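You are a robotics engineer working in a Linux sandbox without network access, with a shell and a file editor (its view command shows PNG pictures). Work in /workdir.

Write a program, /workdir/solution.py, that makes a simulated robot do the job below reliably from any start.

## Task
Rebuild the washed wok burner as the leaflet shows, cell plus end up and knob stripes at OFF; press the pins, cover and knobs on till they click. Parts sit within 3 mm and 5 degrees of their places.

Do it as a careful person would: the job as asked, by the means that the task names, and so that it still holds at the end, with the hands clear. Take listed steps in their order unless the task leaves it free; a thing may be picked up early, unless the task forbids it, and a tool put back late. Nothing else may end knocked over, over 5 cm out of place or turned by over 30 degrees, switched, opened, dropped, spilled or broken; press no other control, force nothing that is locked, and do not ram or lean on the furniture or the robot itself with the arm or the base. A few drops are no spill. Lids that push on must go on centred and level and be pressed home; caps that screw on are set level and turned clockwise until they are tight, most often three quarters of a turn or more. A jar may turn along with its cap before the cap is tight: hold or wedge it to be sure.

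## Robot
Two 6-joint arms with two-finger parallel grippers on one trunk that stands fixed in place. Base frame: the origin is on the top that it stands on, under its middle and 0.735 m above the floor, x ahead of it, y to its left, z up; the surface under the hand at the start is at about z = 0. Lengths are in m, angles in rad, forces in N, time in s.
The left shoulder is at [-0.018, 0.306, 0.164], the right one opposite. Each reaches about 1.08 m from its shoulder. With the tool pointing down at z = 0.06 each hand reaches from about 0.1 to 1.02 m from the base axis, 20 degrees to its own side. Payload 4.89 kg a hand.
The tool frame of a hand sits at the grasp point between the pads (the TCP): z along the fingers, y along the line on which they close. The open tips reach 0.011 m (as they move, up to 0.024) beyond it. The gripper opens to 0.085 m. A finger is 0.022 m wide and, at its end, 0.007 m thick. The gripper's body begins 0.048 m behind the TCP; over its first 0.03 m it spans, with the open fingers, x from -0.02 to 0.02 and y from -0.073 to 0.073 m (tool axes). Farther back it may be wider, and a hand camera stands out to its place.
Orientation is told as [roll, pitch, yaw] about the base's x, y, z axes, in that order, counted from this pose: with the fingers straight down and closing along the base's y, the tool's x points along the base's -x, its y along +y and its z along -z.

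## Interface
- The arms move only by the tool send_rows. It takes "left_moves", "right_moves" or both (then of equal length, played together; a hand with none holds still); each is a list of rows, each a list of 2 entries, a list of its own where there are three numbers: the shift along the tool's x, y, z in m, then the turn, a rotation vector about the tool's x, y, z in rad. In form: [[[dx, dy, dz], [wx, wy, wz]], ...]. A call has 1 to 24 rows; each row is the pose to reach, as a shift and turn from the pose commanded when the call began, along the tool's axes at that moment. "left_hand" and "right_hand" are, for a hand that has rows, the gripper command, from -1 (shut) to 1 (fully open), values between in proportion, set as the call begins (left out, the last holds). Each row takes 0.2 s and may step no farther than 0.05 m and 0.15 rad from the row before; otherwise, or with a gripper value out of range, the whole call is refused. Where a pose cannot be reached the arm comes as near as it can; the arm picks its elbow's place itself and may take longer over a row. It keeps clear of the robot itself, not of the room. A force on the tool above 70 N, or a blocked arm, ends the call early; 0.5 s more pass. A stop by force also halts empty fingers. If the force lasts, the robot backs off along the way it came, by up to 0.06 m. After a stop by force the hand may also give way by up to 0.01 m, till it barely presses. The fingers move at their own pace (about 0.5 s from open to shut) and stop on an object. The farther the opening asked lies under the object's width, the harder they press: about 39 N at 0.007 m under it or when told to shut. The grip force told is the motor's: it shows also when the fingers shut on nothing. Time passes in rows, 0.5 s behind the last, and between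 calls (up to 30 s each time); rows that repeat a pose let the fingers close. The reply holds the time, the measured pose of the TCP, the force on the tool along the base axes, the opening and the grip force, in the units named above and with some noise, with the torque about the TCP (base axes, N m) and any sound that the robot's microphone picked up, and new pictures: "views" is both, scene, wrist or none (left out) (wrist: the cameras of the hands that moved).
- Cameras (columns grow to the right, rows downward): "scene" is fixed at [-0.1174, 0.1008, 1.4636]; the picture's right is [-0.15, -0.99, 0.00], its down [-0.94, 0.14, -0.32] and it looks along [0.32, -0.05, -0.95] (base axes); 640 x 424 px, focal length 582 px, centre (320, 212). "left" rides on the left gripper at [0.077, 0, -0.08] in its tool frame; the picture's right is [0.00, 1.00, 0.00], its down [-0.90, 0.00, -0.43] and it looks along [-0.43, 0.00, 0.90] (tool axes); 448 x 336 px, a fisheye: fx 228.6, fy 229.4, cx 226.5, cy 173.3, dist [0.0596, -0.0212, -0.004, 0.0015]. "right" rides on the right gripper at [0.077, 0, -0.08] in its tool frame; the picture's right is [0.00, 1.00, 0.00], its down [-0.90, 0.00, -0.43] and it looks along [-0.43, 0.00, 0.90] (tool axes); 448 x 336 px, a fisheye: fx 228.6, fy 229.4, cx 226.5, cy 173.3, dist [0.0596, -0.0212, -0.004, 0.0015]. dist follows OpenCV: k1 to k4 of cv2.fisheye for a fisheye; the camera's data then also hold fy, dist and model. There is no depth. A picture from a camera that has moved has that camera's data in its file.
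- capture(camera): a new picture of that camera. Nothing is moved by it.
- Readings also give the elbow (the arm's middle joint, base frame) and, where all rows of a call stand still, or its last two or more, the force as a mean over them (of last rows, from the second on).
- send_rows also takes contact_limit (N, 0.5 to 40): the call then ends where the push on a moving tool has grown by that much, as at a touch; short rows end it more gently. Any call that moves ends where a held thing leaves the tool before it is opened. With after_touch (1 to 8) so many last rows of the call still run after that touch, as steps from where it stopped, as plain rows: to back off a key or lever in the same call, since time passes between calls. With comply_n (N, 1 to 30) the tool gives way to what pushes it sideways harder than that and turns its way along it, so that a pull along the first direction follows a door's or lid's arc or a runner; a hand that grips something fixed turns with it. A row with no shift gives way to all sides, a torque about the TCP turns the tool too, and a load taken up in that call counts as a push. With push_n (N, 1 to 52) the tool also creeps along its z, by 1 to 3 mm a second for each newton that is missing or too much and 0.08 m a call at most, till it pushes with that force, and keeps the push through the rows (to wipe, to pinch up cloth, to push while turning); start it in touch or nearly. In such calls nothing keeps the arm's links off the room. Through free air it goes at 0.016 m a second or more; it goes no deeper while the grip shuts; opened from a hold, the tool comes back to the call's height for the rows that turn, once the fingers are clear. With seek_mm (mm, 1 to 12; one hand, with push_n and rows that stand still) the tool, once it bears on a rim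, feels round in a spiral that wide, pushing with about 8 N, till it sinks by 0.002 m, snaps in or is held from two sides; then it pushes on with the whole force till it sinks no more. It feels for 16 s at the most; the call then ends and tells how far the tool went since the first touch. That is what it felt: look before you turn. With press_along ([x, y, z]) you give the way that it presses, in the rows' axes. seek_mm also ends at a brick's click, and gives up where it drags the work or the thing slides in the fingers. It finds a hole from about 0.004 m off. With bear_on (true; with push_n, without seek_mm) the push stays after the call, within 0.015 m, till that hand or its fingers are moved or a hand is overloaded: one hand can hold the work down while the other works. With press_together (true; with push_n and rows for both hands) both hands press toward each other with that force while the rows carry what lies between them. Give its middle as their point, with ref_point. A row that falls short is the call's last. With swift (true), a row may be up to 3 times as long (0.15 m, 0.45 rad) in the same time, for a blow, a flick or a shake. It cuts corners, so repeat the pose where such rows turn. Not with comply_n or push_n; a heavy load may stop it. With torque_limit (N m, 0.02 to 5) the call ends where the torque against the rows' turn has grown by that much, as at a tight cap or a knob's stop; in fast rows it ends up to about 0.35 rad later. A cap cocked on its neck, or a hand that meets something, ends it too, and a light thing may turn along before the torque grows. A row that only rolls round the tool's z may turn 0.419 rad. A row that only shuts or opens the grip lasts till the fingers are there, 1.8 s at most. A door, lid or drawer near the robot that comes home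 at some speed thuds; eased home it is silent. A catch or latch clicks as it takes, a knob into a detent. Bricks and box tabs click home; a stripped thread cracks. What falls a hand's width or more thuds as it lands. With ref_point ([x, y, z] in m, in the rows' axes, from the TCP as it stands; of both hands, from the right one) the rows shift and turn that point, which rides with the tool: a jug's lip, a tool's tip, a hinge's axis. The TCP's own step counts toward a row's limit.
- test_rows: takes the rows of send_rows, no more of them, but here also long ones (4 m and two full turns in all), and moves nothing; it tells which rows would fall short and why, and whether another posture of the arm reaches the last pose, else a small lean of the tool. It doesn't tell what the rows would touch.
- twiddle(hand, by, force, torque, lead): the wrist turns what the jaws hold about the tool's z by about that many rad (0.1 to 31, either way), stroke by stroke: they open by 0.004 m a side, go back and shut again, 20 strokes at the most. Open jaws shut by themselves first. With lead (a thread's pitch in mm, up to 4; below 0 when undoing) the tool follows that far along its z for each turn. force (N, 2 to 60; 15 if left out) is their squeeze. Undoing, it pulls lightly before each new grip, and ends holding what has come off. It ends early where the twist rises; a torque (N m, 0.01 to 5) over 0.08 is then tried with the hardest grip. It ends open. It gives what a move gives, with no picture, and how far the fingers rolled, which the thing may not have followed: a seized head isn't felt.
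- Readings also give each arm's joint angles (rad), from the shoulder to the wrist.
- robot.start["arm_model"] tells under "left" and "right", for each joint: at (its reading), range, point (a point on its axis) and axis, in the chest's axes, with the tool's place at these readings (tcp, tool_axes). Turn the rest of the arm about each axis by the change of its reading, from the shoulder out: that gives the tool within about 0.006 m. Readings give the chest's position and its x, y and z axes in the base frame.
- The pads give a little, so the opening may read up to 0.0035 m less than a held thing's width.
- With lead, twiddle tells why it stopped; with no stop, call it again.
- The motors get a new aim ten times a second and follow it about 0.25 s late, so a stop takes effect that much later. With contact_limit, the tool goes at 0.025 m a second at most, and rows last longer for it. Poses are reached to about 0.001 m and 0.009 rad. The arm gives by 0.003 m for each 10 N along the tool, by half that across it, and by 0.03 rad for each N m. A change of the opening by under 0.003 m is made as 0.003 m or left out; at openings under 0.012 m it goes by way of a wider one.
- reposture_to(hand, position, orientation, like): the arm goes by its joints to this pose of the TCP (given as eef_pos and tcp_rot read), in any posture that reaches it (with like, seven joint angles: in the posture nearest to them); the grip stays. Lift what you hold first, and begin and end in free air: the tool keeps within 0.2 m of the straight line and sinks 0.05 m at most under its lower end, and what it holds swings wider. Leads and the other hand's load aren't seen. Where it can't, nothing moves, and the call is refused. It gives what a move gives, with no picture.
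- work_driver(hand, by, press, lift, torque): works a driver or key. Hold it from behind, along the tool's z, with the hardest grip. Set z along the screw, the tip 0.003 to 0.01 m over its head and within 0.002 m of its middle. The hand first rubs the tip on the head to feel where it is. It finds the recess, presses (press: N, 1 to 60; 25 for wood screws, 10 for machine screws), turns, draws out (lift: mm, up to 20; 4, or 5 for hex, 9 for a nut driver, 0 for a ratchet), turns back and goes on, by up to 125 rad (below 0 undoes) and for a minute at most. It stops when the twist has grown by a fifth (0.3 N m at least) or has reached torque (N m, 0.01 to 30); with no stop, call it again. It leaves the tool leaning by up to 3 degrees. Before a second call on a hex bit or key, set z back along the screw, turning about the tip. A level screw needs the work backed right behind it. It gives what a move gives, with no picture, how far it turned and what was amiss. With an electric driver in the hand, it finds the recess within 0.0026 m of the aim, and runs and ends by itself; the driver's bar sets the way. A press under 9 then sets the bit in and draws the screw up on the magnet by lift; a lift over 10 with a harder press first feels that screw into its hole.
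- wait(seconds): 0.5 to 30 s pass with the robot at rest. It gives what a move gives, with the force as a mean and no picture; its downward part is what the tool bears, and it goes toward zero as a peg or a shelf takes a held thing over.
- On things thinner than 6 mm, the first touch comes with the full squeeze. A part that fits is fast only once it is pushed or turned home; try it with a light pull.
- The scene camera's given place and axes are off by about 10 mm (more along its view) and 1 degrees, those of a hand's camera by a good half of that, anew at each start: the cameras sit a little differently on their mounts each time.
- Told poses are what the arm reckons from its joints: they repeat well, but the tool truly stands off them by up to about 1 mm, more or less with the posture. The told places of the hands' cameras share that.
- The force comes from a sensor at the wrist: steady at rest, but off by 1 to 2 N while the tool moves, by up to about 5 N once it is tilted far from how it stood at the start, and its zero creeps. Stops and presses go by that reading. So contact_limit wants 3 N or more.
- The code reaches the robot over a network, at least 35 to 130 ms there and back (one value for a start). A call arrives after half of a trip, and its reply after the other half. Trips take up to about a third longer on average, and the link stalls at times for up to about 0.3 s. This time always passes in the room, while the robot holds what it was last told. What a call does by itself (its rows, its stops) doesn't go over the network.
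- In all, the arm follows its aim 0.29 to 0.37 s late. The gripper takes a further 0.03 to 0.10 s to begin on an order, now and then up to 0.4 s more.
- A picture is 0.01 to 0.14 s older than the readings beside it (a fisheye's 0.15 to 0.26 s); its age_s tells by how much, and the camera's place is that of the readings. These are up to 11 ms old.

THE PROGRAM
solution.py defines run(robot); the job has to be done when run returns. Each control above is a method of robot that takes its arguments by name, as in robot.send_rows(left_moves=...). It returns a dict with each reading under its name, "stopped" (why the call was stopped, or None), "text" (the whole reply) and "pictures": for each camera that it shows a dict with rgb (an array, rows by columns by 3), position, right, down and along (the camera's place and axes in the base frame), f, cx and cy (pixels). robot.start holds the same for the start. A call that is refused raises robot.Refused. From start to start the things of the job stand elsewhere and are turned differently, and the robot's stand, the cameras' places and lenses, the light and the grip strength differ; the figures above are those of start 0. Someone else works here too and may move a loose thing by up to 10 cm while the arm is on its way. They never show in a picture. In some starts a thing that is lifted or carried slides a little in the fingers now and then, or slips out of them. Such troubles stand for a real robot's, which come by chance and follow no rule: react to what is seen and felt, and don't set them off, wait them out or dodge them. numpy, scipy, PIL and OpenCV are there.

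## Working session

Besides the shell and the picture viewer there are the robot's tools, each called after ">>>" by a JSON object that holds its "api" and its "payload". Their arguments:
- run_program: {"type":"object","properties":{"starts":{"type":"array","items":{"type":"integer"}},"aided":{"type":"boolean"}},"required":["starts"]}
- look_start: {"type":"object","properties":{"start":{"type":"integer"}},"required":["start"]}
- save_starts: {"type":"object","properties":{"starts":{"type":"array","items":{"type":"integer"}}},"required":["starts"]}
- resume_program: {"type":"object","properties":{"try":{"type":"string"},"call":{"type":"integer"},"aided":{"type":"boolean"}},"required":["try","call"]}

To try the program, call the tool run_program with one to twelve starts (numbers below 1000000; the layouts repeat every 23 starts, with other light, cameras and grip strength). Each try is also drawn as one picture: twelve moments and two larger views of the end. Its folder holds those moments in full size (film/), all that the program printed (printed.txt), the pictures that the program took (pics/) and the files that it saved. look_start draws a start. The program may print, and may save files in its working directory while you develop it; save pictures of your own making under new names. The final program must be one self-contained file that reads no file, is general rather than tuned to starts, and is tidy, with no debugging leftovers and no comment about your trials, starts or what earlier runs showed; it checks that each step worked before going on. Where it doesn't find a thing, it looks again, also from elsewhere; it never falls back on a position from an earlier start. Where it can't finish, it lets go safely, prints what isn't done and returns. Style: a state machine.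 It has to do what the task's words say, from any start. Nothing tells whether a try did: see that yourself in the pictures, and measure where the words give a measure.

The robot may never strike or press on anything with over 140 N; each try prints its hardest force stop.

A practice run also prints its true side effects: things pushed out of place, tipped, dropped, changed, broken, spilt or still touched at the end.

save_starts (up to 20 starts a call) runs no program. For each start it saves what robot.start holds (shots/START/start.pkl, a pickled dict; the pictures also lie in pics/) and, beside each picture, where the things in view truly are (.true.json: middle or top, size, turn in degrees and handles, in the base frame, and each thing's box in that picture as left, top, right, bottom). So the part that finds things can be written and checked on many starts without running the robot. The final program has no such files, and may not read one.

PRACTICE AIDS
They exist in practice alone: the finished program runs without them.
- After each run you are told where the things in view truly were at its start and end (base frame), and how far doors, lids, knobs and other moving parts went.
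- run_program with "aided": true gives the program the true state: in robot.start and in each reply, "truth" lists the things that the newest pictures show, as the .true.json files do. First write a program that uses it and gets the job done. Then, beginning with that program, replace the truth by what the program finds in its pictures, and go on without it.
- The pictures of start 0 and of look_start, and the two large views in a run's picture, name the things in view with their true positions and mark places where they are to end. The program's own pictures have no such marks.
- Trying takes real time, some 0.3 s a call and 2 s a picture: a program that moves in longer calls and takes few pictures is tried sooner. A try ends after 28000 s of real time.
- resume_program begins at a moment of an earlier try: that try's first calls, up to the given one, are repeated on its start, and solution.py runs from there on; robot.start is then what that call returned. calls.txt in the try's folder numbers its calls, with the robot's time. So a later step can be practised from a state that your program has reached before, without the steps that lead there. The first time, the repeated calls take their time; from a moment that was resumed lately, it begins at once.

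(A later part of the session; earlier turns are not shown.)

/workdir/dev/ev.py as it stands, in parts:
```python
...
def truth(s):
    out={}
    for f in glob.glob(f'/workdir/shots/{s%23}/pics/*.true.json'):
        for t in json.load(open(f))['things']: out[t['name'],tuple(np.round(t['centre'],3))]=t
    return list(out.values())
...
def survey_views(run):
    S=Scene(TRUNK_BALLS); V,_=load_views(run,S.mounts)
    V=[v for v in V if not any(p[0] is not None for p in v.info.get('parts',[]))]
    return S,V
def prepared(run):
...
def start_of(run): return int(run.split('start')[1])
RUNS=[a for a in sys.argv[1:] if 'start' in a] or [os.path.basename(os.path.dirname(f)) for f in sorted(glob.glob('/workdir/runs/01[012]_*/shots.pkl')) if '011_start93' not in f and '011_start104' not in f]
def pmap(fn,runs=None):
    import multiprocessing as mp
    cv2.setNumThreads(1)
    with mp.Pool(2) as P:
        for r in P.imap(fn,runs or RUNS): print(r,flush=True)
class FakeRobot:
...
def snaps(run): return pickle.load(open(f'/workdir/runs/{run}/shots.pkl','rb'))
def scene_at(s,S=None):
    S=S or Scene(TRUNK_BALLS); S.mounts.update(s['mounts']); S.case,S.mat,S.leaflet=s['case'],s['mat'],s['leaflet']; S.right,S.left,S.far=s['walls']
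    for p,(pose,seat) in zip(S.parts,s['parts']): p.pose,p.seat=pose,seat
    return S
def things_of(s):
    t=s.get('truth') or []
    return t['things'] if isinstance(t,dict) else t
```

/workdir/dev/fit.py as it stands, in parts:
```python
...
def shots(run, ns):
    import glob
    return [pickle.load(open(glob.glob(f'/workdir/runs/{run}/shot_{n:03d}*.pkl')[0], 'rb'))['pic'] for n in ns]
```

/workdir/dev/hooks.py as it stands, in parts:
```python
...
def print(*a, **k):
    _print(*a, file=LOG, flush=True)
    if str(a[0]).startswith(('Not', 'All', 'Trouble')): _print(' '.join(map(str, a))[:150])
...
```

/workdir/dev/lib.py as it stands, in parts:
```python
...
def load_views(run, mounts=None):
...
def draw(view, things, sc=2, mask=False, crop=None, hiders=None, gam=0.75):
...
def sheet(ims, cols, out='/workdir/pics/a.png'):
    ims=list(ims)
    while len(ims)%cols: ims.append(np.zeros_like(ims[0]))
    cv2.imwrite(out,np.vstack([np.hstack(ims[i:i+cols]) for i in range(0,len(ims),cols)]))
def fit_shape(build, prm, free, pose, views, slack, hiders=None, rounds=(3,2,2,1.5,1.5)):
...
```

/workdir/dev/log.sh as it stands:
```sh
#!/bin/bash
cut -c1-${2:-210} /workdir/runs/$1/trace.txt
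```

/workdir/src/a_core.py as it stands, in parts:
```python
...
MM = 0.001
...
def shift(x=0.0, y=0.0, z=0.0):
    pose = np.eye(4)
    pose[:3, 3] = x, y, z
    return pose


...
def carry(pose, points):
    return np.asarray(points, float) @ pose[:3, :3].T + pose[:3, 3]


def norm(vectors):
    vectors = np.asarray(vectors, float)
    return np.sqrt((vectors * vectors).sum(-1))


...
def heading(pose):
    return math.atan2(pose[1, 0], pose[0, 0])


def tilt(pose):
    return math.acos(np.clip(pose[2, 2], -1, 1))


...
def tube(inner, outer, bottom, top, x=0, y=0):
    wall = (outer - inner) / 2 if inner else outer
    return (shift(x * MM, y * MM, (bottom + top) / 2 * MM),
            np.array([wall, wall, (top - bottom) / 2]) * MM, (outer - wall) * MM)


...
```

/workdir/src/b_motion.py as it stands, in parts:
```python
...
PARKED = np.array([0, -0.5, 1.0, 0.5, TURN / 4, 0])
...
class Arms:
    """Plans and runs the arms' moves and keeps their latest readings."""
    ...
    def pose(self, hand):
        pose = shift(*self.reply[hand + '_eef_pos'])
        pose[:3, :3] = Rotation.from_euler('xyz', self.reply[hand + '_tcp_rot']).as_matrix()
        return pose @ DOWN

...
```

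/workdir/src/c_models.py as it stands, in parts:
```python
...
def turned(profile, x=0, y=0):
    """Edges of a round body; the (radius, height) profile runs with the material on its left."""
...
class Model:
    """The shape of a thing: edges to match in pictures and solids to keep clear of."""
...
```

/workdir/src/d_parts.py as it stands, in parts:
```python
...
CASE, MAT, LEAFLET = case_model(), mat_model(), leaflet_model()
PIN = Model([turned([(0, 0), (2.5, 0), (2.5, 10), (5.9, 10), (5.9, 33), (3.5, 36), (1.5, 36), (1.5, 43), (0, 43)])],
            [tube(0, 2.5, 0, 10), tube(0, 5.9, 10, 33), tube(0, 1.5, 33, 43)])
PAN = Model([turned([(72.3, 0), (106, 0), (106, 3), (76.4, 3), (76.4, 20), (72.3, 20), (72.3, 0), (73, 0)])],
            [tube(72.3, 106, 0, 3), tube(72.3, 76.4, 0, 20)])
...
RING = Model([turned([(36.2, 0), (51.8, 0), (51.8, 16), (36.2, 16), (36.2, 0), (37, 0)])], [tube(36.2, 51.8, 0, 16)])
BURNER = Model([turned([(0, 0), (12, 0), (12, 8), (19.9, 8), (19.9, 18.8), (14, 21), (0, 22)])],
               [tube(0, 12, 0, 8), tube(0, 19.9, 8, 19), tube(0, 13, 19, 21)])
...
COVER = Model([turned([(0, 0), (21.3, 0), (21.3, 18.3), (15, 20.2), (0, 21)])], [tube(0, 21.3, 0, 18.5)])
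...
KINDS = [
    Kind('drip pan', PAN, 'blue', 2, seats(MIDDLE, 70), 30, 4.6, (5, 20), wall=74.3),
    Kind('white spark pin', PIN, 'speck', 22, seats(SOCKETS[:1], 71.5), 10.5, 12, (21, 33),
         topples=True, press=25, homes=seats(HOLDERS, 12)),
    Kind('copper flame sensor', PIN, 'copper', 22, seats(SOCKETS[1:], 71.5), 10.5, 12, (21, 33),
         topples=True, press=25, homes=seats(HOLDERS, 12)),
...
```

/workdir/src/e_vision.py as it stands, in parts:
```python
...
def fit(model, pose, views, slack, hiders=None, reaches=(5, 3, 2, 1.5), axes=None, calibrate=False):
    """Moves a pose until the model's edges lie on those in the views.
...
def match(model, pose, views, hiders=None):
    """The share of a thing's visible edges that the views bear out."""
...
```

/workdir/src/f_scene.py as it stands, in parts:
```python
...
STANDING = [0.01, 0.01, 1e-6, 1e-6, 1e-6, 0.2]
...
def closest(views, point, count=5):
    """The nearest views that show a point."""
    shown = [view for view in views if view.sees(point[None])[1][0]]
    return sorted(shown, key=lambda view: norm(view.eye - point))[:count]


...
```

```bash
cd /workdir; show(){ dev/log.sh 012_start$1 170 | sed -n "/\[snap $2 /,/\[snap $3 /p" | grep -v "^    --"; echo; }; show 4 88 95; show 6 39 45; show 8 62 65; show 8 86 95; show 13 30 34; show 13 84 87; show 6 72 75
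```

```text
    [snap 88 right]
    [snap 89 right]
    held 0.4593 0.4873 [  9.2 -30.7   7.8] [-0.   -0.39  0.01]
    aim held [-0.55  0.27 -0.04] [-0.004 -0.    -0.005] case [ 0.35  0.26 -0.12] [ 0.0005 -0.0008  0.0005] 0.84
    [snap 90 right]
    held 0.5344 0.6562 [  6.4 -21.5   3.5] [-0.01 -0.41  0.  ]
    aim held [  6.45 -21.49   3.49] [-0.008 -0.409  0.002] case [0.71 0.03 0.16] [ 0.0006 -0.0004 -0.    ] 0.81
    in [-0.3   0.21 22.59] [-0.9 -0.6  0.2] 0.006 TOUCH | 
    push [-2.    3.61 12.69] [-1.  -1.2  0.4] 0.006 stopped in row 3 (right hand): it sank and bears again, or is held from two sides; the commanded pose is now the measu
Trouble with the support arm: it did not go in
    recover 0.006 None | 
    [snap 91 right]
    [snap 92 right]
    held 0.6813 0.6743 [-2.   6.6 -0.5] [0.01 0.11 0.  ]
    aim held [-0.31  1.51  0.63] [0.005 0.    0.004] case [ 0.63 -0.22  0.22] [-0.0001 -0.0007 -0.0003] 0.85
    [snap 93 right]
    held 0.5982 0.616 [-3.2 10.8 -4.1] [ 0.    0.18 -0.  ]
    aim held [-0.04  1.45  0.56] [0.003 0.    0.002] case [ 0.55 -0.4   0.32] [-0.0002 -0.0009 -0.0005] 0.82
    in [ 0.61  0.08 23.4 ] [-1.3 -0.9  0. ] 0.006 TOUCH | 
    push [-1.19 -1.72 23.1 ] [0.  0.  0.1] 0.006 stopped in row 3 (right hand): it sank and bears again, or is held from two sides; the commanded pose is now the measured
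Trouble with the support arm: it did not go in
    recover 0.006 None | 
    [snap 94 right]
    [snap 95 right]

    [snap 39 right]
    [snap 40 right]
    held 0.2909 0.4856 [-2.4  1.9  1.6] [0.32 0.08 0.  ]
    aim held [-2.37  1.93  1.58] [0.318 0.082 0.   ] case [-0.22  0.38 -0.33] [-0.0005  0.0001 -0.0003] 0.82
    [snap 41 right]
    held 0.3669 0.401 [ -1.6   1.4 -12. ] [-0.06 -0.02  0.  ]
    aim held [ 0.15 -0.15 -0.01] [0.001 0.001 0.   ] case [-0.36  0.18 -0.08] [-0.0007  0.0015 -0.0008] 0.82
    in [-0.43  0.43 11.44] [-0.3 -0.1  2.1] 0.0116 TOUCH | 
    push [-4.43  2.53  6.94] [-1.3 -0.5  4.7] 0.0116 stopped in row 3 (right hand): it sank and bears again, or is held from two sides; the commanded pose is now the meas
Trouble with the white spark pin: it did not go in
    recover 0.0116 None | 
    [snap 42 right]
    [snap 43 right]
    held 0.2666 0.4092 [ 3.8 -2.6  4.2] [-0.39 -0.1   0.  ]
    aim held [ 3.78 -2.56  4.21] [-0.387 -0.104  0.   ] case [-0.4   0.35 -0.04] [-0.0007  0.001  -0.0002] 0.85
    [snap 44 right]
    held 0.3058 0.4036 [-9.   6.4 -8.7] [ 0.31  0.08 -0.  ]
    aim held [ 0.27 -0.31 -0.09] [-0.     0.001  0.   ] case [-0.03  0.38  0.02] [-0.0014  0.0002  0.001 ] 0.84
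    in [ 0.97 -0.33 12.13] [ 0.5 -1.2  0.2] 0.0116 TOUCH | 
    push [ 0.77 -0.53  1.33] [-0.2  0.2  1.2] 0.0116 stopped in row 3 (right hand): it sank and bears again, or is held from two sides; the commanded pose is now the meas
    open 0.0207 [0.  0.6 0.1] None | 
    [snap 45 right]

    [snap 62 left]
    [snap 63 left]
    held 0.482 0.6028 [ 4.5 -2.8 -0.9] [-0.37 -0.21 -0.  ]
    aim held [ 4.46 -2.8  -0.93] [-0.371 -0.213 -0.001] case [-1.06 -0.22 -0.02] [-0.0003  0.0006  0.0018] 0.78
    [snap 64 left]
    held 0.6801 0.7353 [ 1.3 -0.7  1.4] [-0.02 -0.01 -0.  ]
    aim held [ 1.   -0.4   0.19] [-0.001 -0.    -0.   ] case [-0.37 -0.12 -0.12] [0.0006 0.     0.0026] 0.86
    in [ 0.29 -0.25  5.57] [1.  0.3 1.1] 0.0397 TOUCH | 
    push [ 0.39 -0.15 -2.43] [0.2 0.4 1.1] 0.0391 stopped in row 3 (left hand): it sank and bears again, or is held from two sides; the commanded pose is now the measured
    open 0.0481 [0.3 0.1 0.6] None | 
    [snap 65 left]

    [snap 86 left]
    [snap 87 left]
    held 0.6156 0.7373 [ 1.5  1.  -7.6] [ 0.    0.08 -0.  ]
    aim held [ 1.51  1.01 -7.61] [ 0.     0.079 -0.003] case [-1.38  0.15 -0.08] [0.0005 0.0007 0.0016] 0.74
    [snap 88 left]
    held 0.6586 0.6691 [ 1.   1.3 -4.6] [-0.01  0.01 -0.  ]
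    aim held [0.05 0.77 0.03] [-0.008  0.    -0.001] case [-1.17  0.13 -0.1 ] [0.0007 0.0011 0.0009] 0.74
    in [ 0.05 -0.2  -6.72] [ 0.1 -0.7  0.3] 0.0061 TOUCH | 
    open 0.0139 [-0.2 -0.6  0. ] None | 
    [snap 89 left]
    check [ 0.26 -0.02  0.33] [0.003 0.    0.002] 0.6493
Next: support arm
    plan support arm left 2.23
    hold [-0.017   0.     -0.0667] [0. 0. 0.] 0.028
    [snap 90 left]
    hover [ 0.2  0.1 -0. ] 0.7686
    down None [-0.3085  0.1587  0.0897] [ 0.2 -1.   0.8]
    [snap 91 left]
    grip 0.0061 [-0.2 -0.9  0.8] 41.9
    lift 0.0061 [-0.1 -0.6 -1.7] [0.06, -0.04, 0.03] None | 
    [snap 92 left]
    [snap 93 left]
    held 0.3743 0.5469 [-3.1 16.5 -4.7] [-0.    0.31  0.  ]
    aim held [-3.14 16.49 -4.67] [-0.002  0.313  0.002] case [-0.93 -0.04 -0.41] [0.0003 0.0006 0.0026] 0.83
    [snap 94 left]
    held 0.6433 0.677 [ 1.4 -8.5 -8.5] [-0.  0. -0.]
    aim held [-0.63  0.18 -0.16] [-0.001 -0.     0.002] case [-1.6   0.79 -0.07] [0.     0.0003 0.0034] 0.8
    in [-0.34  0.59  1.63] [-0.5 -1.3  0.4] 0.0061 TOUCH | 
    open 0.0139 [-0.3 -1.5  0.5] None | 
    [snap 95 left]

    [snap 30 left]
    grip 0.0036 [-0.2  0.2  0.4] 33.6
    lift 0.0036 [-0.1  0.5 -1.8] [0.01, 0.05, -0.01] None | 
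    [snap 31 left]
    [snap 32 left]
    held 0.3585 0.8621 [ 1.1  0.9 -8.1] [ 0.02  0.03 -0.  ]
    aim held [ 1.15  0.88 -8.14] [ 0.02   0.027 -0.   ] case [-0.81  0.89 -0.15] [ 0.0001 -0.0002  0.0008] 0.83
    [snap 33 left]
    held 0.8616 0.8623 [ 0.1 -0.  -0.1] [ 0.  0. -0.]
    aim held [ 0.12 -0.   -0.14] [ 0.001  0.002 -0.   ] case [-0.7   1.01 -0.13] [-0.0002 -0.0005  0.0019] 0.83
    in [0.9  0.09 0.4 ] [0.4 0.2 0. ] 0.0036 TOUCH | 
    open 0.0128 [0.  0.2 0.5] None | 
    [snap 34 left]

    [snap 84 left]
    [snap 85 left]
    held 0.7113 0.6518 [ 0.   1.4 -6.8] [0.   0.16 0.  ]
    aim held [-0.14  0.55 -0.12] [-0.001 -0.    -0.002] case [-1.01  0.67 -0.17] [0.0002 0.0011 0.0012] 0.78
    [snap 86 left]
    held 0.5232 0.5796 [ 2.6  6.9 -4.1] [ 0. -0.  0.]
    aim held [-0.22  0.01 -0.08] [-0.001 -0.    -0.003] case [-1.18  0.84  0.04] [0.0004 0.0016 0.0015] 0.78
    in [ 0.23 -0.24  2.08] [-0.2  0.3  1.1] 0.006 TOUCH | 
    push [-0.97  3.06  0.78] [ 1.5 -0.4  1.2] 0.006 stopped in row 3 (left hand): it sank and bears again, or is held from two sides; the commanded pose is now the measur
    open 0.014 [0.  0.3 0.4] None | 
    [snap 87 left]

    [snap 72 left]
    [snap 73 left]
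    held 0.5171 0.6628 [-7.1  0.5 -2.4] [ 0.    0.16 -0.  ]
    aim held [-7.15  0.54 -2.41] [ 0.004  0.161 -0.002] case [ 0.53  1.   -0.65] [0.0001 0.0005 0.0016] 0.8
    [snap 74 left]
    held 0.6139 0.7461 [12.2 -0.9  3.3] [ 0.   -0.29  0.  ]
    aim held [12.19 -0.87  3.34] [ 0.004 -0.293  0.002] case [ 0.41  0.89 -0.46] [-0.0002  0.0007  0.0024] 0.81
    in [ 0.18 -0.68 15.27] [-0.1 -0.5  0.7] 0.0061 TOUCH | 
    push [ 2.28 -0.38  2.17] [-0.7 -0.4  0.7] 0.0061 stopped in row 3 (left hand): it sank and bears again, or is held from two sides; the commanded pose is now the measu
    open 0.0139 [-0.4 -0.5  0. ] None | 
    [snap 75 left]
```

```bash
cd /workdir; export OMP_NUM_THREADS=1 OPENBLAS_NUM_THREADS=1; cat > dev/t_moves.py <<'E'
exec(open('/workdir/dev/ev.py').read())
KN=[k for k in KINDS for _ in k.seats]
for run in RUNS:
    S=snaps(run); known={}
    for t in truth(start_of(run)): known.setdefault(t['name'],[]).append(np.array(t['centre']))
    for i,s in enumerate(S):
        for t in things_of(s):
            c=np.array(t['centre']); L=known.setdefault(t['name'],[])
            if c[2]>0.055 and 'case' not in t['name']: continue
            d=min([norm(c-k) for k in L]+[9])
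            if d>0.004:
                if d<9 and not (s['held'] is not None and norm(c-s['pose'][:3,3])<0.1): print(run,i,s['state'],t['name'],c,'moved',round(d,3),'tilt',t['tilt'],'tool',s['pose'][:3,3])
                L.append(c)
E
python3 dev/t_moves.py $(ls runs | grep 012_); for s in 3 6 13; do dev/log.sh 012_start$s 200| grep -B9 -A1 "no longer\|did not close\|no grip" | head -60; done
```

```text
012_start0 10 survey black gas knob [ 0.073 -0.257  0.012] moved 0.117 tilt 0 tool [0.566 0.087 0.19 ]
012_start1 19 survey black gas knob [ 0.286 -0.343  0.012] moved 0.173 tilt 0 tool [ 0.606 -0.322  0.211]
012_start12 15 survey black gas knob [ 0.223 -0.429  0.012] moved 0.135 tilt 0 tool [0.276 0.043 0.258]
012_start13 54 take brass flame ring [0.183 0.648 0.008] moved 0.082 tilt 0 tool [0.133 0.615 0.032]
012_start3 5 survey black gas knob [ 0.318 -0.472  0.018] moved 0.073 tilt 20 tool [0.435 0.19  0.184]
012_start3 30 reach blue drip pan [0.412 0.221 0.01 ] moved 0.061 tilt 0 tool [0.409 0.21  0.085]
012_start4 5 survey black gas knob [ 0.164 -0.647  0.012] moved 0.183 tilt 0 tool [0.225 0.172 0.181]
012_start6 11 survey black gas knob [ 0.272 -0.455  0.012] moved 0.198 tilt 0 tool [0.173 0.229 0.278]
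012_start6 27 take blue drip pan [0.381 0.401 0.01 ] moved 0.069 tilt 0 tool [0.356 0.367 0.03 ]
012_start7 17 survey black gas knob [ 0.096 -0.244  0.012] moved 0.151 tilt 0 tool [ 0.097 -0.202  0.204]
012_start7 20 close red cell [ 0.319 -0.338  0.039] moved 0.031 tilt 0 tool [ 0.269 -0.245  0.119]
   knob (array([ 321.6, -398.3,   20. ]), 0.0)
   knob (array([ 318.3, -472.9,   17.3]), 0.26)
    -- choose 181.2
Next: drip pan
    -- reach 181.2
    plan drip pan right 1.53
    hold [ 0.     -0.0743 -0.0297] [-0.     -0.     -3.1416] 0.0266
    [snap 30 right]
    hover [-1.2 -0.8  0. ] 0.0692
Trouble with the drip pan: it is no longer where it was
    -- recover 218.2
--
    -- release 563.8
    open 0.0139 [ 0.  -1.1  0.9] None | 
    -- check 566.8
    [snap 99 right]
    check [ 0.06  0.2  -0.67] [-0.008 -0.    -0.003] 0.7573
    -- choose 568.7
Next: support arm
    -- reach 568.7
    plan support arm None inf
Trouble with the support arm: no grip was found
    -- recover 568.7
    -- choose 568.7
    -- reach 568.7
    plan support arm None inf
Trouble with the support arm: no grip was found
    -- recover 568.7
    -- choose 568.7
    -- reach 568.7
    plan support arm None inf
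Trouble with the support arm: no grip was found
    -- recover 568.7
    -- choose 568.7
    -- reach 568.7
    plan support arm None inf
Trouble with the support arm: no grip was found
    -- recover 568.7
    -- choose 568.7
    -- reach 568.7
    plan support arm None inf
Trouble with the support arm: no grip was found
    -- recover 568.7
    -- choose 568.7
    -- reach 568.7
    plan support arm None inf
Trouble with the support arm: no grip was found
    -- recover 568.7
    -- choose 568.7
    -- reach 568.7
    plan support arm None inf
Trouble with the support arm: no grip was found
    -- recover 568.7
    -- choose 568.7
    -- reach 568.7
    plan support arm None inf
Trouble with the support arm: no grip was found
    -- recover 568.7
    -- choose 568.7
    -- reach 568.7
    -- reach 168.5
    plan drip pan right 1.45
    hold [ 0.0718  0.0192 -0.0297] [-0.     0.    -1.309] 0.0266
    [snap 26 right]
    hover [ 0.  -0.2  0. ] 0.7498
    -- take 202.9
    down None [ 0.0658  0.0408 -0.0636] [0.3 0.4 0.7]
    [snap 27 right]
    grip 0.0 [0.6 0.2 0.6] 19.8
Trouble with the drip pan: the fingers did not close on it
    -- recover 210.9
    -- reach 351.9
    plan flame ring left 6.78
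    hold [ 0.0138  0.0421 -0.0321] [ 0.5215 -0.1397  2.5726] 0.039
    [snap 53 left]
    hover [0.2 0.3 0. ] 0.8448
    -- take 359.4
    down None [ 0.3917 -0.3985 -0.239 ] [0.8 1.6 1.1]
    [snap 54 left]
    grip 0.0 [0.6 1.6 1. ] 31.5
Trouble with the flame ring: the fingers did not close on it
    -- recover 367.9
--
    support arm 0.23 [103. 595. 111.] 0.15 
    support arm 0.13 [513. 615.  40.] 0.0 
    support arm 0.09 [236. 640. 113.] 0.13 
    support arm 0.09 [261. 694.  40.] 0.0 
    -- reach 646.0
    plan support arm left 2.22
    hold [-0.017   0.     -0.0667] [0. 0. 0.] 0.028
    [snap 106 left]
    hover [ 1.4 -0.6  0. ] 0.0295
Trouble with the support arm: it is no longer where it was
    -- recover 664.9
```

```bash
cd /workdir; export OMP_NUM_THREADS=1 OPENBLAS_NUM_THREADS=1; cat > dev/t_x.py <<'E'
exec(open('/workdir/dev/ev.py').read())
VERB=True
s=snaps('012_start3')[-1]; S=scene_at(s); A=Arms(FakeRobot(s['q'],s['w']))
for p in S.parts: print(p.kind.name, None if p.pose is None else (p.middle*1000).round(), p.pose is not None and round(tilt(p.pose),2), p.pose is not None and round(heading(p.pose),2))
E
python3 dev/t_x.py; dev/log.sh 012_start13 200| sed -n '/coarse done/,/Next/p' | grep -v "look\|snap" | head -100;  dev/log.sh 012_start13 200| grep -n "support arm.*TAKEN\|Trouble\|-- search"
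```

```text
drip pan [274. -34.  80.] 0.0 0.27
white spark pin [293. -92.  93.] 0.0 0.54
copper flame sensor [292.  25.  93.] 0.0 2.89
burner head [274. -34.  92.] 0.0 -0.51
flame ring [274. -34. 100.] 0.0 0.27
centre burner [274. -34. 116.] 0.0 0.54
support arm [179. -35. 102.] 0.0 -3.13
support arm [ 246. -124.  102.] 0.0 -1.87
support arm [351. -88. 102.] 0.0 -0.62
support arm [ 43. 663.  18.] 0.45 -0.0
support arm [ 488. -351.   40.] 0.0 -0.14
cell [ 395. -394.   39.] 0.0 -0.06
cell cover [ 197. -459.   10.] 0.0 0.05
bezel [ 318. -299.   20.] 0.0 -0.11
bezel [ 328. -227.   20.] 0.0 -0.11
knob [ 322. -398.   20.] 0.0 1.01
knob [ 318. -473.   17.] 0.26 -1.6
    coarse done
    mat 0.2255 0.1169 [ 0.3848 -0.1171] -0.0029
    mat 0.2217 0.1041 [ 0.3333 -0.0105] 1.5745
    mat 0.1768 0.1154 [ 0.2612 -0.097 ] 3.0594
    mat 0.1902 0.1263 [ 0.3077 -0.1874] -1.2525
    flame ring 0.92 [148. 574.   8.] 0.0 TAKEN
    drip pan 0.83 [416. 489.  10.] 0.0 TAKEN
    centre burner 0.69 [ 328. -146.   19.] 0.02 TAKEN
    copper flame sensor 0.64 [ 172. -104.   22.] 0.0 TAKEN
    cell 0.59 [ 328. -196.   38.] 0.01 TAKEN
    flame ring 0.49 [154. 556.  18.] 0.03 
    centre burner 0.32 [154. 555.  10.] 0.0 
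    copper flame sensor 0.31 [-43. -50.   5.] 1.68 
    centre burner 0.31 [172. 592.  16.] 0.42 
    copper flame sensor 0.25 [ 332. -144.   15.] 0.99 
    centre burner 0.25 [113. 576.  12.] 0.55 
    centre burner 0.25 [114. 586.  10.] 0.0 
    copper flame sensor 0.2 [ -84. -114.   -1.] 1.3 
    flame ring 0.17 [ 321. -115.    8.] 0.0 
    flame ring 0.16 [ 341. -114.    8.] 0.0 
    cell cover 0.83 [ 467. -372.   11.] 0.03 TAKEN
    burner head 0.73 [233. 389.  22.] 0.0 TAKEN
    knob 0.71 [ 239. -180.   20.] 0.02 TAKEN
    support arm 0.69 [414. -44.  40.] 0.0 TAKEN
    knob 0.67 [ 206. -267.   20.] 0.06 TAKEN
    support arm 0.63 [ 415. -189.   40.] 0.0 TAKEN
    support arm 0.61 [ 414. -236.   40.] 0.0 TAKEN
    cell cover 0.5 [239. -41.  18.] 0.1 
    support arm 0.5 [ 19. 359.  40.] 0.0 
    support arm 0.43 [ 34. 863.  14.] 0.54 
    bezel 0.41 [155. 575.   4.] 0.0 
    support arm 0.4 [-88. 231.   2.] 0.8 
    cell cover 0.39 [ 239. -115.   15.] 0.2 
    support arm 0.36 [-14. 861.  18.] 0.54 
    burner head 0.35 [148. 577.  22.] 0.0 
    bezel 0.35 [ 247. -114.    9.] 0.08 
    bezel 0.34 [245. -47.   8.] 0.13 
    burner head 0.31 [220. 396.  22.] 0.0 
    support arm 0.28 [-77. 195.   5.] 0.97 
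    support arm 0.27 [-41.  74.  22.] 0.85 
    bezel 0.24 [ 325. -152.    5.] 0.0 
    bezel 0.24 [ 234. -187.    5.] 0.0 
    burner head 0.21 [241. -31.  22.] 0.0 
    burner head 0.21 [227. -38.  22.] 0.0 
    knob 0.17 [233. 395.  18.] 0.46 
    bezel 0.17 [ 338. -209.    6.] 0.16 
    cell cover 0.11 [ 204. -269.   20.] 0.1 
    cell cover 0.1 [ 239. -183.   19.] 0.11 
    knob 0.02 [-69. 860.  -8.] 0.3 
    knob -0.04 [728. 709.  12.] 0.0 
    knob -0.09 [431. -42.  12.] 0.0 
    white spark pin 0.47 [563. 518.  29.] 1.23 
    white spark pin 0.39 [592. 672.   5.] 1.51 
    white spark pin 0.39 [734. 714.  13.] 1.07 
    white spark pin 0.36 [569. 464.  59.] 0.0 
    white spark pin 0.29 [569. 352.  24.] 1.72 
    aid pin [ 0.419 -0.284  0.022] 0 None
case [ 0.3655  0.1632 -0.    ] -0.0742841656796221 walls -0.544 0.8700000000000003 0.7460000000000001 cpu 120.558309869
   drip pan (array([416.4, 488.9,  10. ]), 0.0)
   white spark pin (array([ 419., -284.,   22.]), 0.0)
   copper flame sensor (array([ 172.2, -104.3,   21.5]), 0.0)
   burner head (array([232.9, 388.5,  22. ]), 0.0)
   flame ring (array([147.8, 574. ,   8. ]), 0.0)
   centre burner (array([ 328.2, -145.8,   18.8]), 0.02)
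   support arm (array([414.2, -44.1,  39.7]), 0.0)
   support arm (array([ 414.6, -189.1,   39.8]), 0.0)
   support arm (array([ 414.2, -236.1,   39.8]), 0.0)
   support arm None
   support arm None
   cell (array([ 328.4, -195.9,   38.4]), 0.01)
   cell cover (array([ 466.9, -371.5,   11.2]), 0.03)
   bezel None
   bezel None
   knob (array([ 238.6, -180.3,   19.6]), 0.02)
   knob (array([ 206.1, -267.3,   19.8]), 0.06)
    -- choose 179.8
Next: drip pan
66:    support arm 0.78 [414. -44.  40.] 0.0 TAKEN
67:    support arm 0.76 [414. -92.  40.] 0.0 TAKEN
69:    support arm 0.76 [ 414. -236.   40.] 0.0 TAKEN
71:    support arm 0.7 [ 414. -189.   40.] 0.0 TAKEN
72:    support arm 0.7 [ 414. -140.   40.] 0.0 TAKEN
146:    support arm 0.69 [414. -44.  40.] 0.0 TAKEN
148:    support arm 0.63 [ 415. -189.   40.] 0.0 TAKEN
149:    support arm 0.61 [ 414. -236.   40.] 0.0 TAKEN
320:Trouble with the flame ring: the fingers did not close on it
323:    -- search 367.9
398:Trouble with the centre burner: the hand was stopped: stopped in row 5 (left hand): the held thing left the tool; the commanded pose is now the measured one
403:    -- search 429.5
416:    support arm 0.78 [ 413. -140.   40.] 0.0 TAKEN
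582:    -- search 598.3
624:    support arm 0.6 [ 42. 179. 111.] 0.0 TAKEN
647:Trouble with the support arm: it is no longer where it was
650:    -- search 664.9
705:    support arm 0.66 [414. -92.  40.] 0.0 TAKEN
```

```bash
cd /workdir; export OMP_NUM_THREADS=1 OPENBLAS_NUM_THREADS=1
cat > dev/t_x.py <<'E'
exec(open('/workdir/dev/ev.py').read())
ims=[]
for run in ['012_start%d'%k for k in (0,1,3,4,6,7,8,9,11,13)]:
    V,m=load_views(run); 
    row=[]
    for i,v in enumerate(V):
        s=v.info
        if s['state']=='reach' and s['notes'] and s['notes'][0][0]=='PIN':
            m.update(s['mounts']); name,pose=s['notes'][0]
            c=carry(pose,PIN.middle)
            row+=[draw(v,[],4,crop=(c,300)),draw(V[i+1],[],3,crop=(c,300))]
    ims+=row[:4]
sheet(ims[:30],6)
E
python3 dev/t_x.py
```

```text
(no output)
```

View /workdir/pics/a.png

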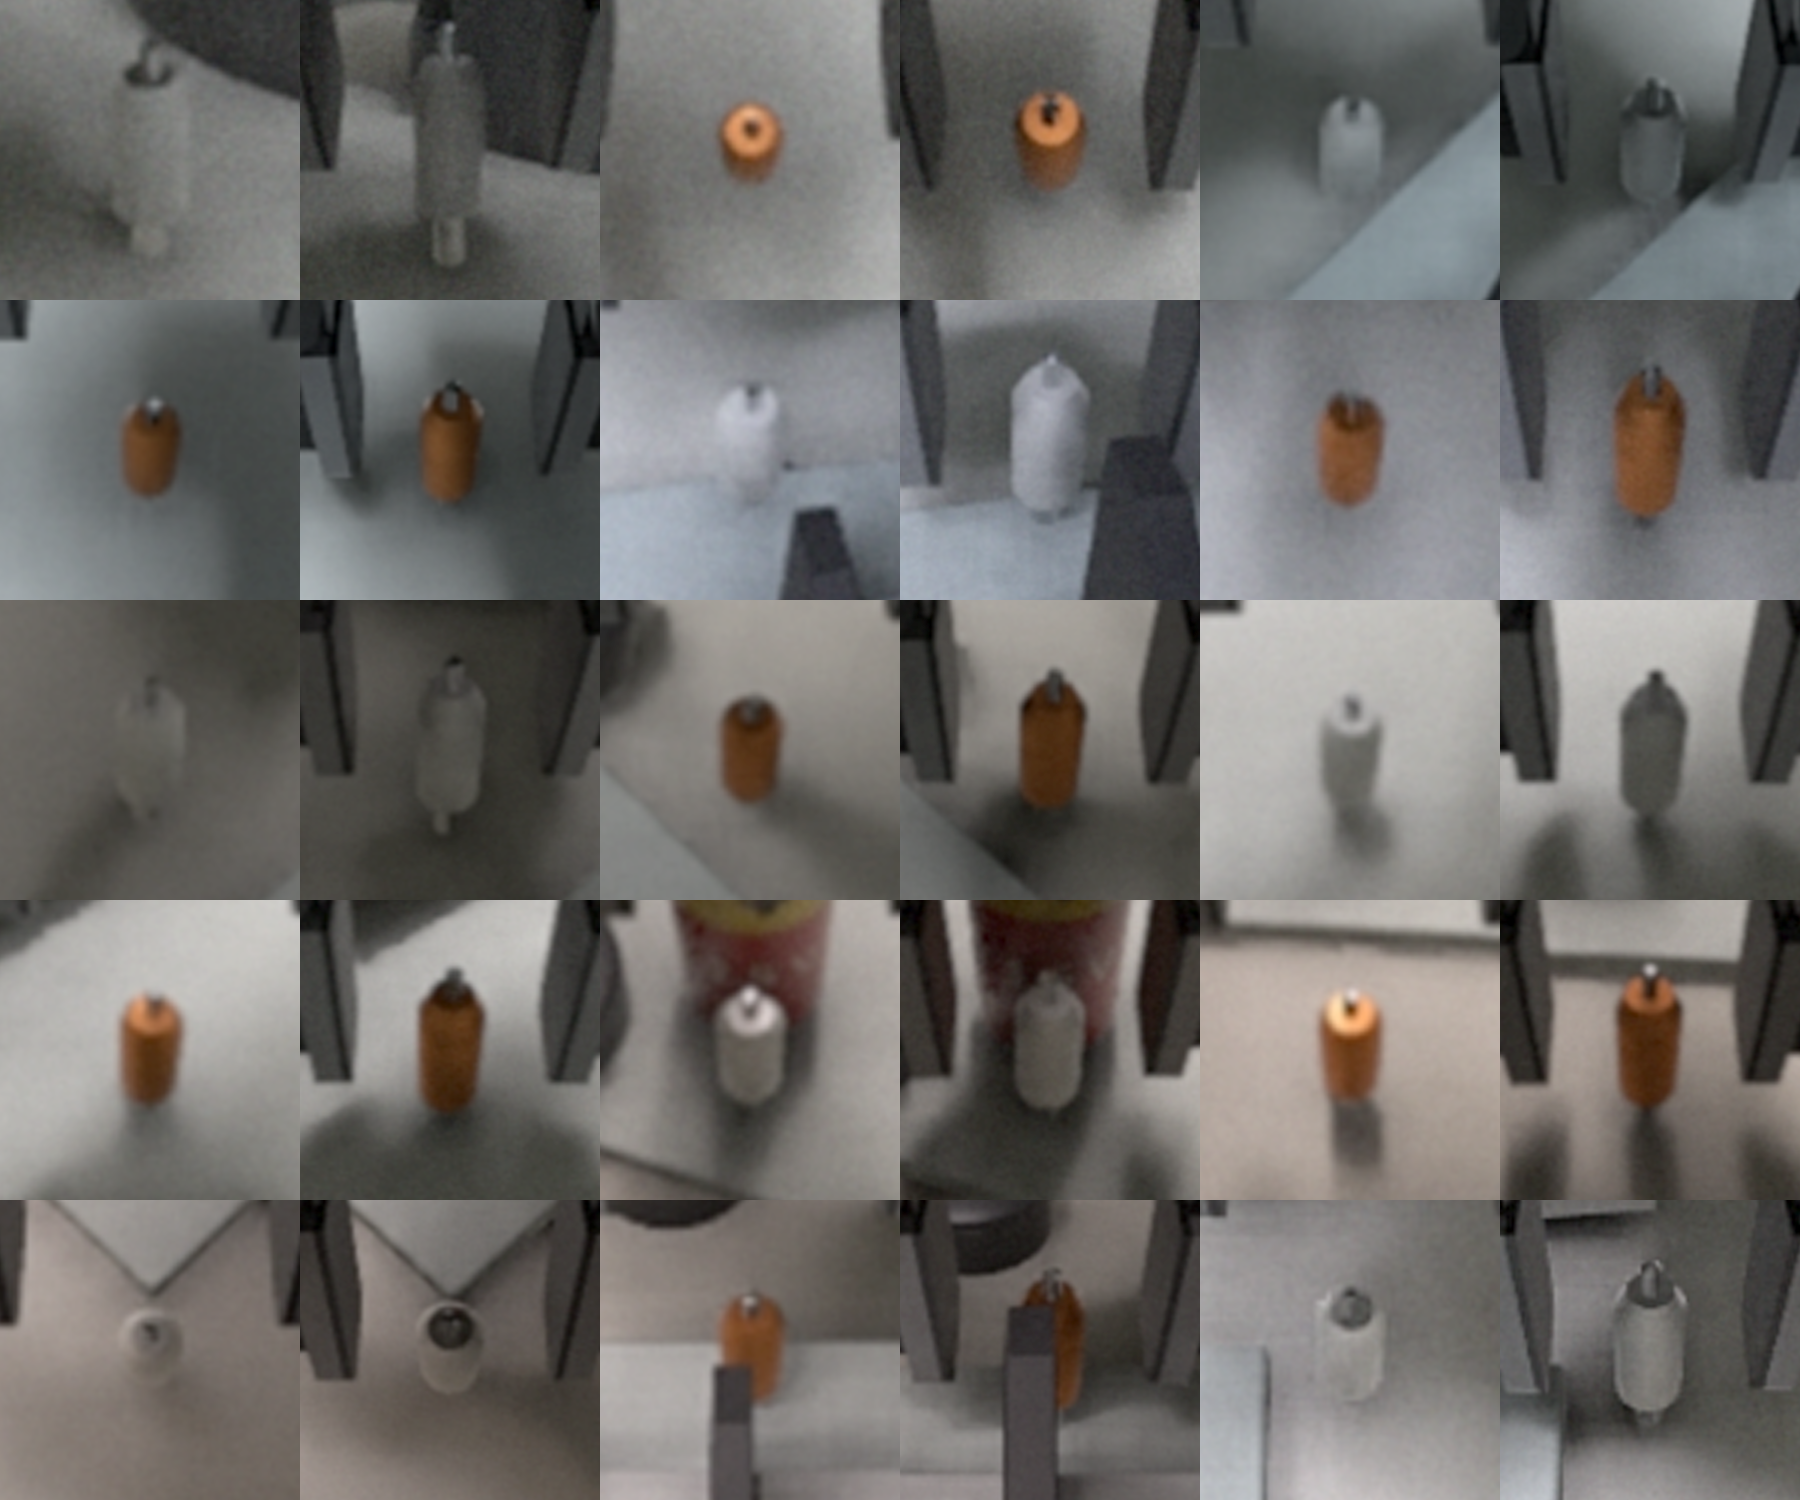

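```bash
cd /workdir; export OMP_NUM_THREADS=1 OPENBLAS_NUM_THREADS=1; cat > dev/t_x.py <<'E'
exec(open('/workdir/dev/ev.py').read())
def build(p): return Model([turned([(0,0),(2.5,0),(2.5,p['zb']),(p['r'],p['zb']),(p['r'],p['zs']),(p['rt'],p['zt']),(p['rp'],p['zt']),(p['rp'],p['zp']),(0,p['zp']+0.6)])],[tube(0,2.5,0,10),tube(0,5.7,11,32),tube(0,4,32,35.5)])
prm=dict(zb=10.,r=5.9,zs=32.,rt=4.3,zt=36.,rp=1.2,zp=42.)
for run in ['012_start%d'%k for k in (0,1,3,4,6,7,8,9,11,13)]:
    V,m=load_views(run); 
    for i,v in enumerate(V):
        s=v.info
        if s['state']=='reach' and s['notes'] and s['notes'][0][0]=='PIN' and s['parts'][1][1] is not None:
            m.update(s['mounts']); name,pose=s['notes'][0]
            near=[v,V[i+1]]+[u for u in closest(V[:26],carry(pose,PIN.middle),3) if u.hand==v.hand]
            fit_shape(build,prm,list(prm),pose,near,STANDING)
E
python3 dev/t_x.py
```

```text
{'zb': '11.26±0.29', 'r': '5.41±0.05', 'zs': '34.38±0.40', 'rt': '3.09±0.09', 'zt': '37.76±0.14', 'rp': '1.44±0.06', 'zp': '44.05±0.17'} [ 146.2 -283.5    0. ] tilt 0.0 match 0.51
{'zb': '10.62±0.39', 'r': '5.68±0.06', 'zs': '29.78±0.63', 'rt': '3.86±0.08', 'zt': '36.96±0.26', 'rp': '1.24±0.07', 'zp': '42.41±0.26'} [143.6 -59.9   0. ] tilt 0.0 match 0.7
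{'zb': '12.17±0.23', 'r': '5.63±0.04', 'zs': '33.14±0.41', 'rt': '3.83±0.07', 'zt': '38.62±0.13', 'rp': '1.21±0.05', 'zp': '42.58±0.17'} [ 269.6 -531.9    0. ] tilt 0.0 match 0.66
{'zb': '11.21±0.19', 'r': '5.78±0.04', 'zs': '32.95±0.26', 'rt': '4.10±0.07', 'zt': '36.97±0.10', 'rp': '0.87±0.06', 'zp': '42.91±0.14'} [ 501.7 -434.7    0. ] tilt 0.0 match 0.64
{'zb': '11.73±0.28', 'r': '5.63±0.04', 'zs': '33.31±0.37', 'rt': '3.80±0.06', 'zt': '37.88±0.16', 'rp': '1.09±0.08', 'zp': '43.01±0.21'} [518.4  55.3   0. ] tilt 0.0 match 0.68
{'zb': '11.75±0.23', 'r': '5.71±0.05', 'zs': '34.28±0.41', 'rt': '4.23±0.07', 'zt': '38.41±0.09', 'rp': '1.18±0.05', 'zp': '39.89±0.16'} [ 327.  -427.6    0. ] tilt 0.0 match 0.55
{'zb': '11.48±0.25', 'r': '5.67±0.05', 'zs': '33.05±0.36', 'rt': '4.03±0.09', 'zt': '37.40±0.14', 'rp': '1.34±0.05', 'zp': '42.09±0.13'} [469.8 -95.1   8. ] tilt 0.0 match 0.58
{'zb': '11.45±0.24', 'r': '5.76±0.05', 'zs': '31.65±0.37', 'rt': '3.86±0.07', 'zt': '37.03±0.11', 'rp': '1.31±0.07', 'zp': '42.51±0.15'} [ 502.1 -335.1    0. ] tilt 0.0 match 0.62
{'zb': '12.27±0.73', 'r': '4.94±0.22', 'zs': '31.23±0.73', 'rt': '4.75±0.09', 'zt': '36.42±0.22', 'rp': '0.75±0.04', 'zp': '42.11±0.32'} [ 145.9 -273.3    0. ] tilt 0.0 match 0.49
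{'zb': '10.75±0.33', 'r': '5.80±0.06', 'zs': '31.45±0.46', 'rt': '3.97±0.08', 'zt': '37.15±0.21', 'rp': '0.92±0.06', 'zp': '43.71±0.23'} [ 172.  -104.2    0. ] tilt 0.0 match 0.66
```

```bash
cd /workdir; export OMP_NUM_THREADS=1 OPENBLAS_NUM_THREADS=1; python3 - <<'E'
p='src/d_parts.py'; s=open(p).read()
a=s.index("PIN = Model("); b=s.index("PAN = Model(")
s=s[:a]+'''PIN = Model([turned([(0, 0), (2.5, 0), (2.5, 11), (5.8, 11), (5.8, 32.5), (4, 37), (1.2, 37), (1.2, 42.7), (0, 43)])],
            [tube(0, 2.4, 0, 11), tube(0, 5.8, 11, 32.5), tube(0, 4, 32.5, 37), tube(0, 1.1, 37, 42.7)])
'''+s[b:]
open(p,'w').write(s)
p='dev/ev.py'; s=open(p).read()
s=s.replace('''    V=[v for v in V if not any(p[0] is not None for p in v.info.get('parts',[]))]
''','''    V=[v for v in V if (v.info['state'] in ('','survey','close') if 'state' in v.info else not any(p[0] is not None for p in v.info.get('parts',[])))]
''')
s=s.replace("glob.glob('/workdir/runs/01[012]_*/shots.pkl')","glob.glob('/workdir/runs/012_*/shots.pkl')")
open(p,'w').write(s)
E
cat > dev/t_x.py <<'E'
exec(open('/workdir/dev/ev.py').read())
def one(run):
    S,V=prepared(run); out=[run,len(V)]
    for name,m in (('centre',BURNER),('cover',COVER),('ring',RING)):
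        T=[t for t in truth(start_of(run)) if name in t['name']]
        if not T or T[0]['tilt']>0: continue
        t=T[0]; p=shift(*t['centre'][:2],t['foot_top_z'][0]); near=closest(V,carry(p,m.middle),6)
        row=[]
        for v in near:
            ax=v.pose[:3,:3]
            f=fit(m,p,[v],[0.01,0.01,1e-6,1e-6,1e-6,1e-6],None,(4,3,2,1.5),axes=ax)
            row.append('%s%.2f(%+.1f %+.1f|%.1f)'%(v.hand[0],norm(v.eye-p[:3,3]),*(ax.T@(f-p)[:3,3]/MM)[:2],match(m,f,[v])))
        out.append('\n   '+name+' '+' '.join(row))
    return ' '.join(map(str,out))
pmap(one)
E
time python3 dev/t_x.py
```

```text
012_start0 29 
   centre r0.20(+0.8 -0.1|0.8) r0.20(+0.8 +0.5|0.8) r0.27(+0.9 -0.4|0.4) r0.30(+0.5 +0.3|0.8) r0.38(+0.4 -0.5|0.6) l0.39(-1.0 -0.6|0.7) 
   cover r0.30(+0.9 +1.2|0.8) r0.35(-1.3 +1.6|0.8) l0.38(-0.8 -0.2|0.8) l0.46(-1.4 +0.3|0.8) r0.53(-1.3 +1.0|0.8) r0.56(-0.2 +0.5|0.8) 
   ring l0.31(+1.3 -0.1|0.8) l0.37(-0.0 -0.4|0.9) l0.40(-1.5 +0.8|0.9) r0.45(-0.5 +1.4|0.9) l0.46(+0.2 +1.3|0.9) l0.47(-0.2 +0.6|0.9)
012_start1 32 
   centre r0.17(-0.7 +0.7|0.8) r0.23(+0.2 +0.7|0.7) l0.25(+0.2 -0.5|0.8) r0.25(+0.8 -0.5|0.8) r0.27(-0.3 -0.9|0.7) r0.32(+0.4 +1.4|0.6) 
   cover r0.21(+1.8 -0.0|0.7) r0.26(+0.9 +1.4|0.8) r0.27(+0.4 -0.1|0.8) r0.29(+1.7 +0.6|0.8) r0.31(-1.2 +0.2|0.8) r0.36(-0.7 -0.7|0.8) 
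   ring l0.32(+1.0 -0.9|0.9) l0.41(+1.0 +1.2|0.9) l0.44(+0.5 +1.0|0.9) l0.49(-1.9 +0.8|0.9) r0.70(-7.0 +15.5|0.1) r0.75(-2.0 +0.6|0.9)
012_start10 25 
   centre r0.15(+1.4 -0.3|0.7) r0.25(+0.5 +0.3|0.7) r0.26(+0.2 -0.2|0.8) r0.32(+1.3 -0.4|0.7) r0.37(+0.1 -0.3|0.8) r0.40(+0.2 +0.9|0.4) 
   cover l0.40(-0.7 +0.6|0.8) r0.46(-1.0 +1.0|0.8) r0.51(-1.2 +0.9|0.0) r0.56(+0.3 +0.3|0.8) l0.86(-2.3 +0.8|0.8) 
   ring l0.28(-0.8 +0.6|0.9) l0.44(-1.1 -0.3|0.9) l0.45(-0.1 -0.7|0.9) l0.49(-1.4 -0.4|0.8) l0.54(+0.1 -0.1|0.9) l0.74(-1.3 -1.1|0.8)
012_start11 31 
   centre r0.20(-0.3 +0.3|0.8) r0.20(+0.9 -0.1|0.8) r0.20(+1.0 -0.5|0.7) r0.23(+0.7 -0.4|0.8) r0.29(+0.1 +0.5|0.5) r0.30(-0.6 -0.5|0.8) 
   cover r0.29(+0.7 -0.1|0.8) r0.33(-0.1 +0.8|0.8) r0.41(-0.5 +0.2|0.8) r0.41(+0.2 +0.6|0.8) r0.45(-0.1 +0.0|0.8) l0.45(-0.2 +0.6|0.8) 
   ring l0.27(-0.1 -0.1|0.8) l0.39(+0.1 +0.1|0.9) l0.40(+1.0 -0.3|0.9) l0.42(+1.1 -0.5|0.9) l0.42(+0.1 +0.4|0.9) l0.49(-0.0 -0.1|0.9)
012_start12 30 
   centre r0.15(-0.1 -0.1|0.7) r0.23(-0.6 -0.1|0.8) r0.26(-0.1 +0.2|0.7) r0.33(+1.1 -0.5|0.5) r0.33(-0.1 -0.2|0.6) l0.42(-0.9 +0.1|0.7) 
   cover r0.30(-1.7 +0.5|0.8) r0.35(-1.0 +0.8|0.8) r0.47(-1.3 +0.7|0.8) l0.51(-0.3 +0.7|0.8) r0.63(-2.2 -2.0|0.7) r0.68(-2.2 +0.1|0.8) 
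   ring l0.32(-0.1 +0.5|0.9) l0.35(-0.1 +0.4|0.9) l0.43(+0.2 +0.2|0.8) r0.70(-0.9 +1.4|0.7) l0.75(+0.9 -0.2|0.8)
012_start13 29 
   centre r0.19(-0.2 +0.5|0.7) r0.19(+0.8 +0.6|0.7) r0.22(+0.2 +0.5|0.8) r0.27(+0.8 -0.1|0.7) l0.31(+0.1 +0.1|0.8) r0.31(+0.5 +0.9|0.5) 
   cover r0.24(+0.1 +1.1|0.8) r0.27(-0.7 +0.9|0.8) r0.34(+1.8 +1.4|0.7) r0.36(+1.0 +0.9|0.8) r0.38(-1.0 +0.3|0.6) r0.38(-0.8 +0.3|0.8) 
   ring l0.33(-0.4 +0.3|0.9) l0.37(-0.2 -0.1|0.9) r0.61(-1.5 -0.4|0.9) l0.78(+0.3 +0.2|0.9) r0.83(+3.5 +2.3|0.5)
012_start3 30 
   centre r0.18(+1.0 -0.3|0.8) r0.18(+0.6 -0.7|0.6) r0.26(+1.1 +0.1|0.7) r0.27(+0.0 -0.5|0.6) r0.33(+0.3 -0.4|0.6) r0.34(-0.3 -0.3|0.7) 
   cover r0.19(+0.1 +0.5|0.8) r0.32(-0.7 -0.3|0.8) r0.33(-0.0 -0.3|0.8) r0.34(+0.2 +0.3|0.8) r0.34(+0.8 +0.9|0.7) r0.37(+1.3 -1.4|0.8) 
   ring l0.28(+0.6 +2.1|0.9) l0.53(+4.8 -2.6|0.9) r0.58(-1.8 +1.5|0.9) l0.61(+1.4 +2.0|0.7) l0.67(+4.0 +3.6|0.9) r0.98(+33.5 -3.7|0.4)
012_start4 26 
   centre r0.16(+0.1 -0.5|0.8) r0.22(+0.7 +0.5|0.8) r0.32(-0.0 +0.9|0.8) r0.33(-0.7 +0.3|0.5) r0.37(-0.1 +1.2|0.5) l0.38(-0.3 -0.6|0.7) 
   ring l0.35(-0.2 -0.3|0.9) l0.38(-0.7 -0.2|0.9) l0.61(-0.5 -0.7|0.9) r0.77(+0.3 +1.7|0.8)
012_start6 26 
   centre r0.27(+0.0 +0.7|0.8) r0.27(-0.4 -0.0|0.7) r0.30(+0.3 +0.5|0.8) r0.30(-0.6 +0.4|0.5) r0.32(+0.0 +0.2|0.8) r0.36(-0.1 +0.3|0.7) 
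   cover r0.25(+0.0 +0.4|0.8) r0.26(+0.3 +1.2|0.8) r0.26(-0.5 +1.0|0.8) r0.30(+1.0 +0.8|0.8) r0.37(+0.2 +1.3|0.8) r0.41(-0.8 +0.6|0.7) 
   ring l0.32(+0.4 +0.4|0.9) l0.44(+0.2 -0.0|0.9) l0.48(+0.6 -0.2|0.9) l0.53(+0.4 +0.2|0.9) l0.55(-0.5 +0.4|0.9) r0.67(+0.4 -0.9|0.8)
012_start7 28 
   centre r0.18(+1.3 -0.1|0.8) r0.18(+0.4 +0.0|0.5) r0.25(+0.8 +0.2|0.8) r0.29(-0.1 -0.4|0.4) r0.35(-0.6 +0.3|0.7) r0.36(-0.9 +0.5|0.5) 
   cover r0.16(+0.6 +0.3|0.3) r0.24(+0.2 +0.5|0.7) r0.25(+1.8 +0.3|0.6) r0.32(-0.6 +1.0|0.7) r0.32(+2.4 -0.6|0.7) r0.34(+1.0 +1.2|0.5) 
   ring l0.29(+0.2 +0.4|0.9) l0.38(+0.9 +0.8|0.9) l0.48(+0.9 +1.0|0.8) r0.48(+0.0 +0.9|0.9) l0.49(+0.3 +0.8|0.9) r0.85(-15.1 -1.9|0.1)
012_start8 24 
   centre r0.18(+0.1 +0.8|0.8) l0.20(+0.4 -0.0|0.8) r0.25(+1.1 +1.1|0.6) r0.26(+0.5 +0.7|0.7) l0.29(+0.6 +0.6|0.6) l0.31(+1.5 +0.7|0.3) 
   cover l0.20(-0.3 +0.8|0.7) r0.20(+0.7 +0.9|0.7) r0.23(+0.2 +1.0|0.8) r0.29(+1.3 +0.8|0.8) r0.29(+0.4 +0.9|0.8) r0.30(+0.1 +1.5|0.8) 
   ring r0.41(-0.2 +1.6|0.9) l0.44(-0.4 +0.3|0.9) r0.84(-2.9 +0.3|0.8)
012_start9 31 
   centre r0.23(+0.4 -0.4|0.6) l0.24(-0.2 +1.1|0.7) r0.25(-0.6 -0.4|0.8) r0.29(-1.5 -0.1|0.6) r0.31(-0.1 +0.0|0.6) r0.32(+0.2 -0.3|0.6) 
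   cover r0.19(-0.2 +0.4|0.7) r0.31(-0.5 +0.6|0.8) r0.32(+0.4 +0.1|0.8) r0.35(+0.0 +0.9|0.8) r0.36(+0.3 +0.3|0.8) r0.42(-1.2 +0.4|0.8)
real	1m24.941s
user	2m33.772s
sys	0m2.058s
```

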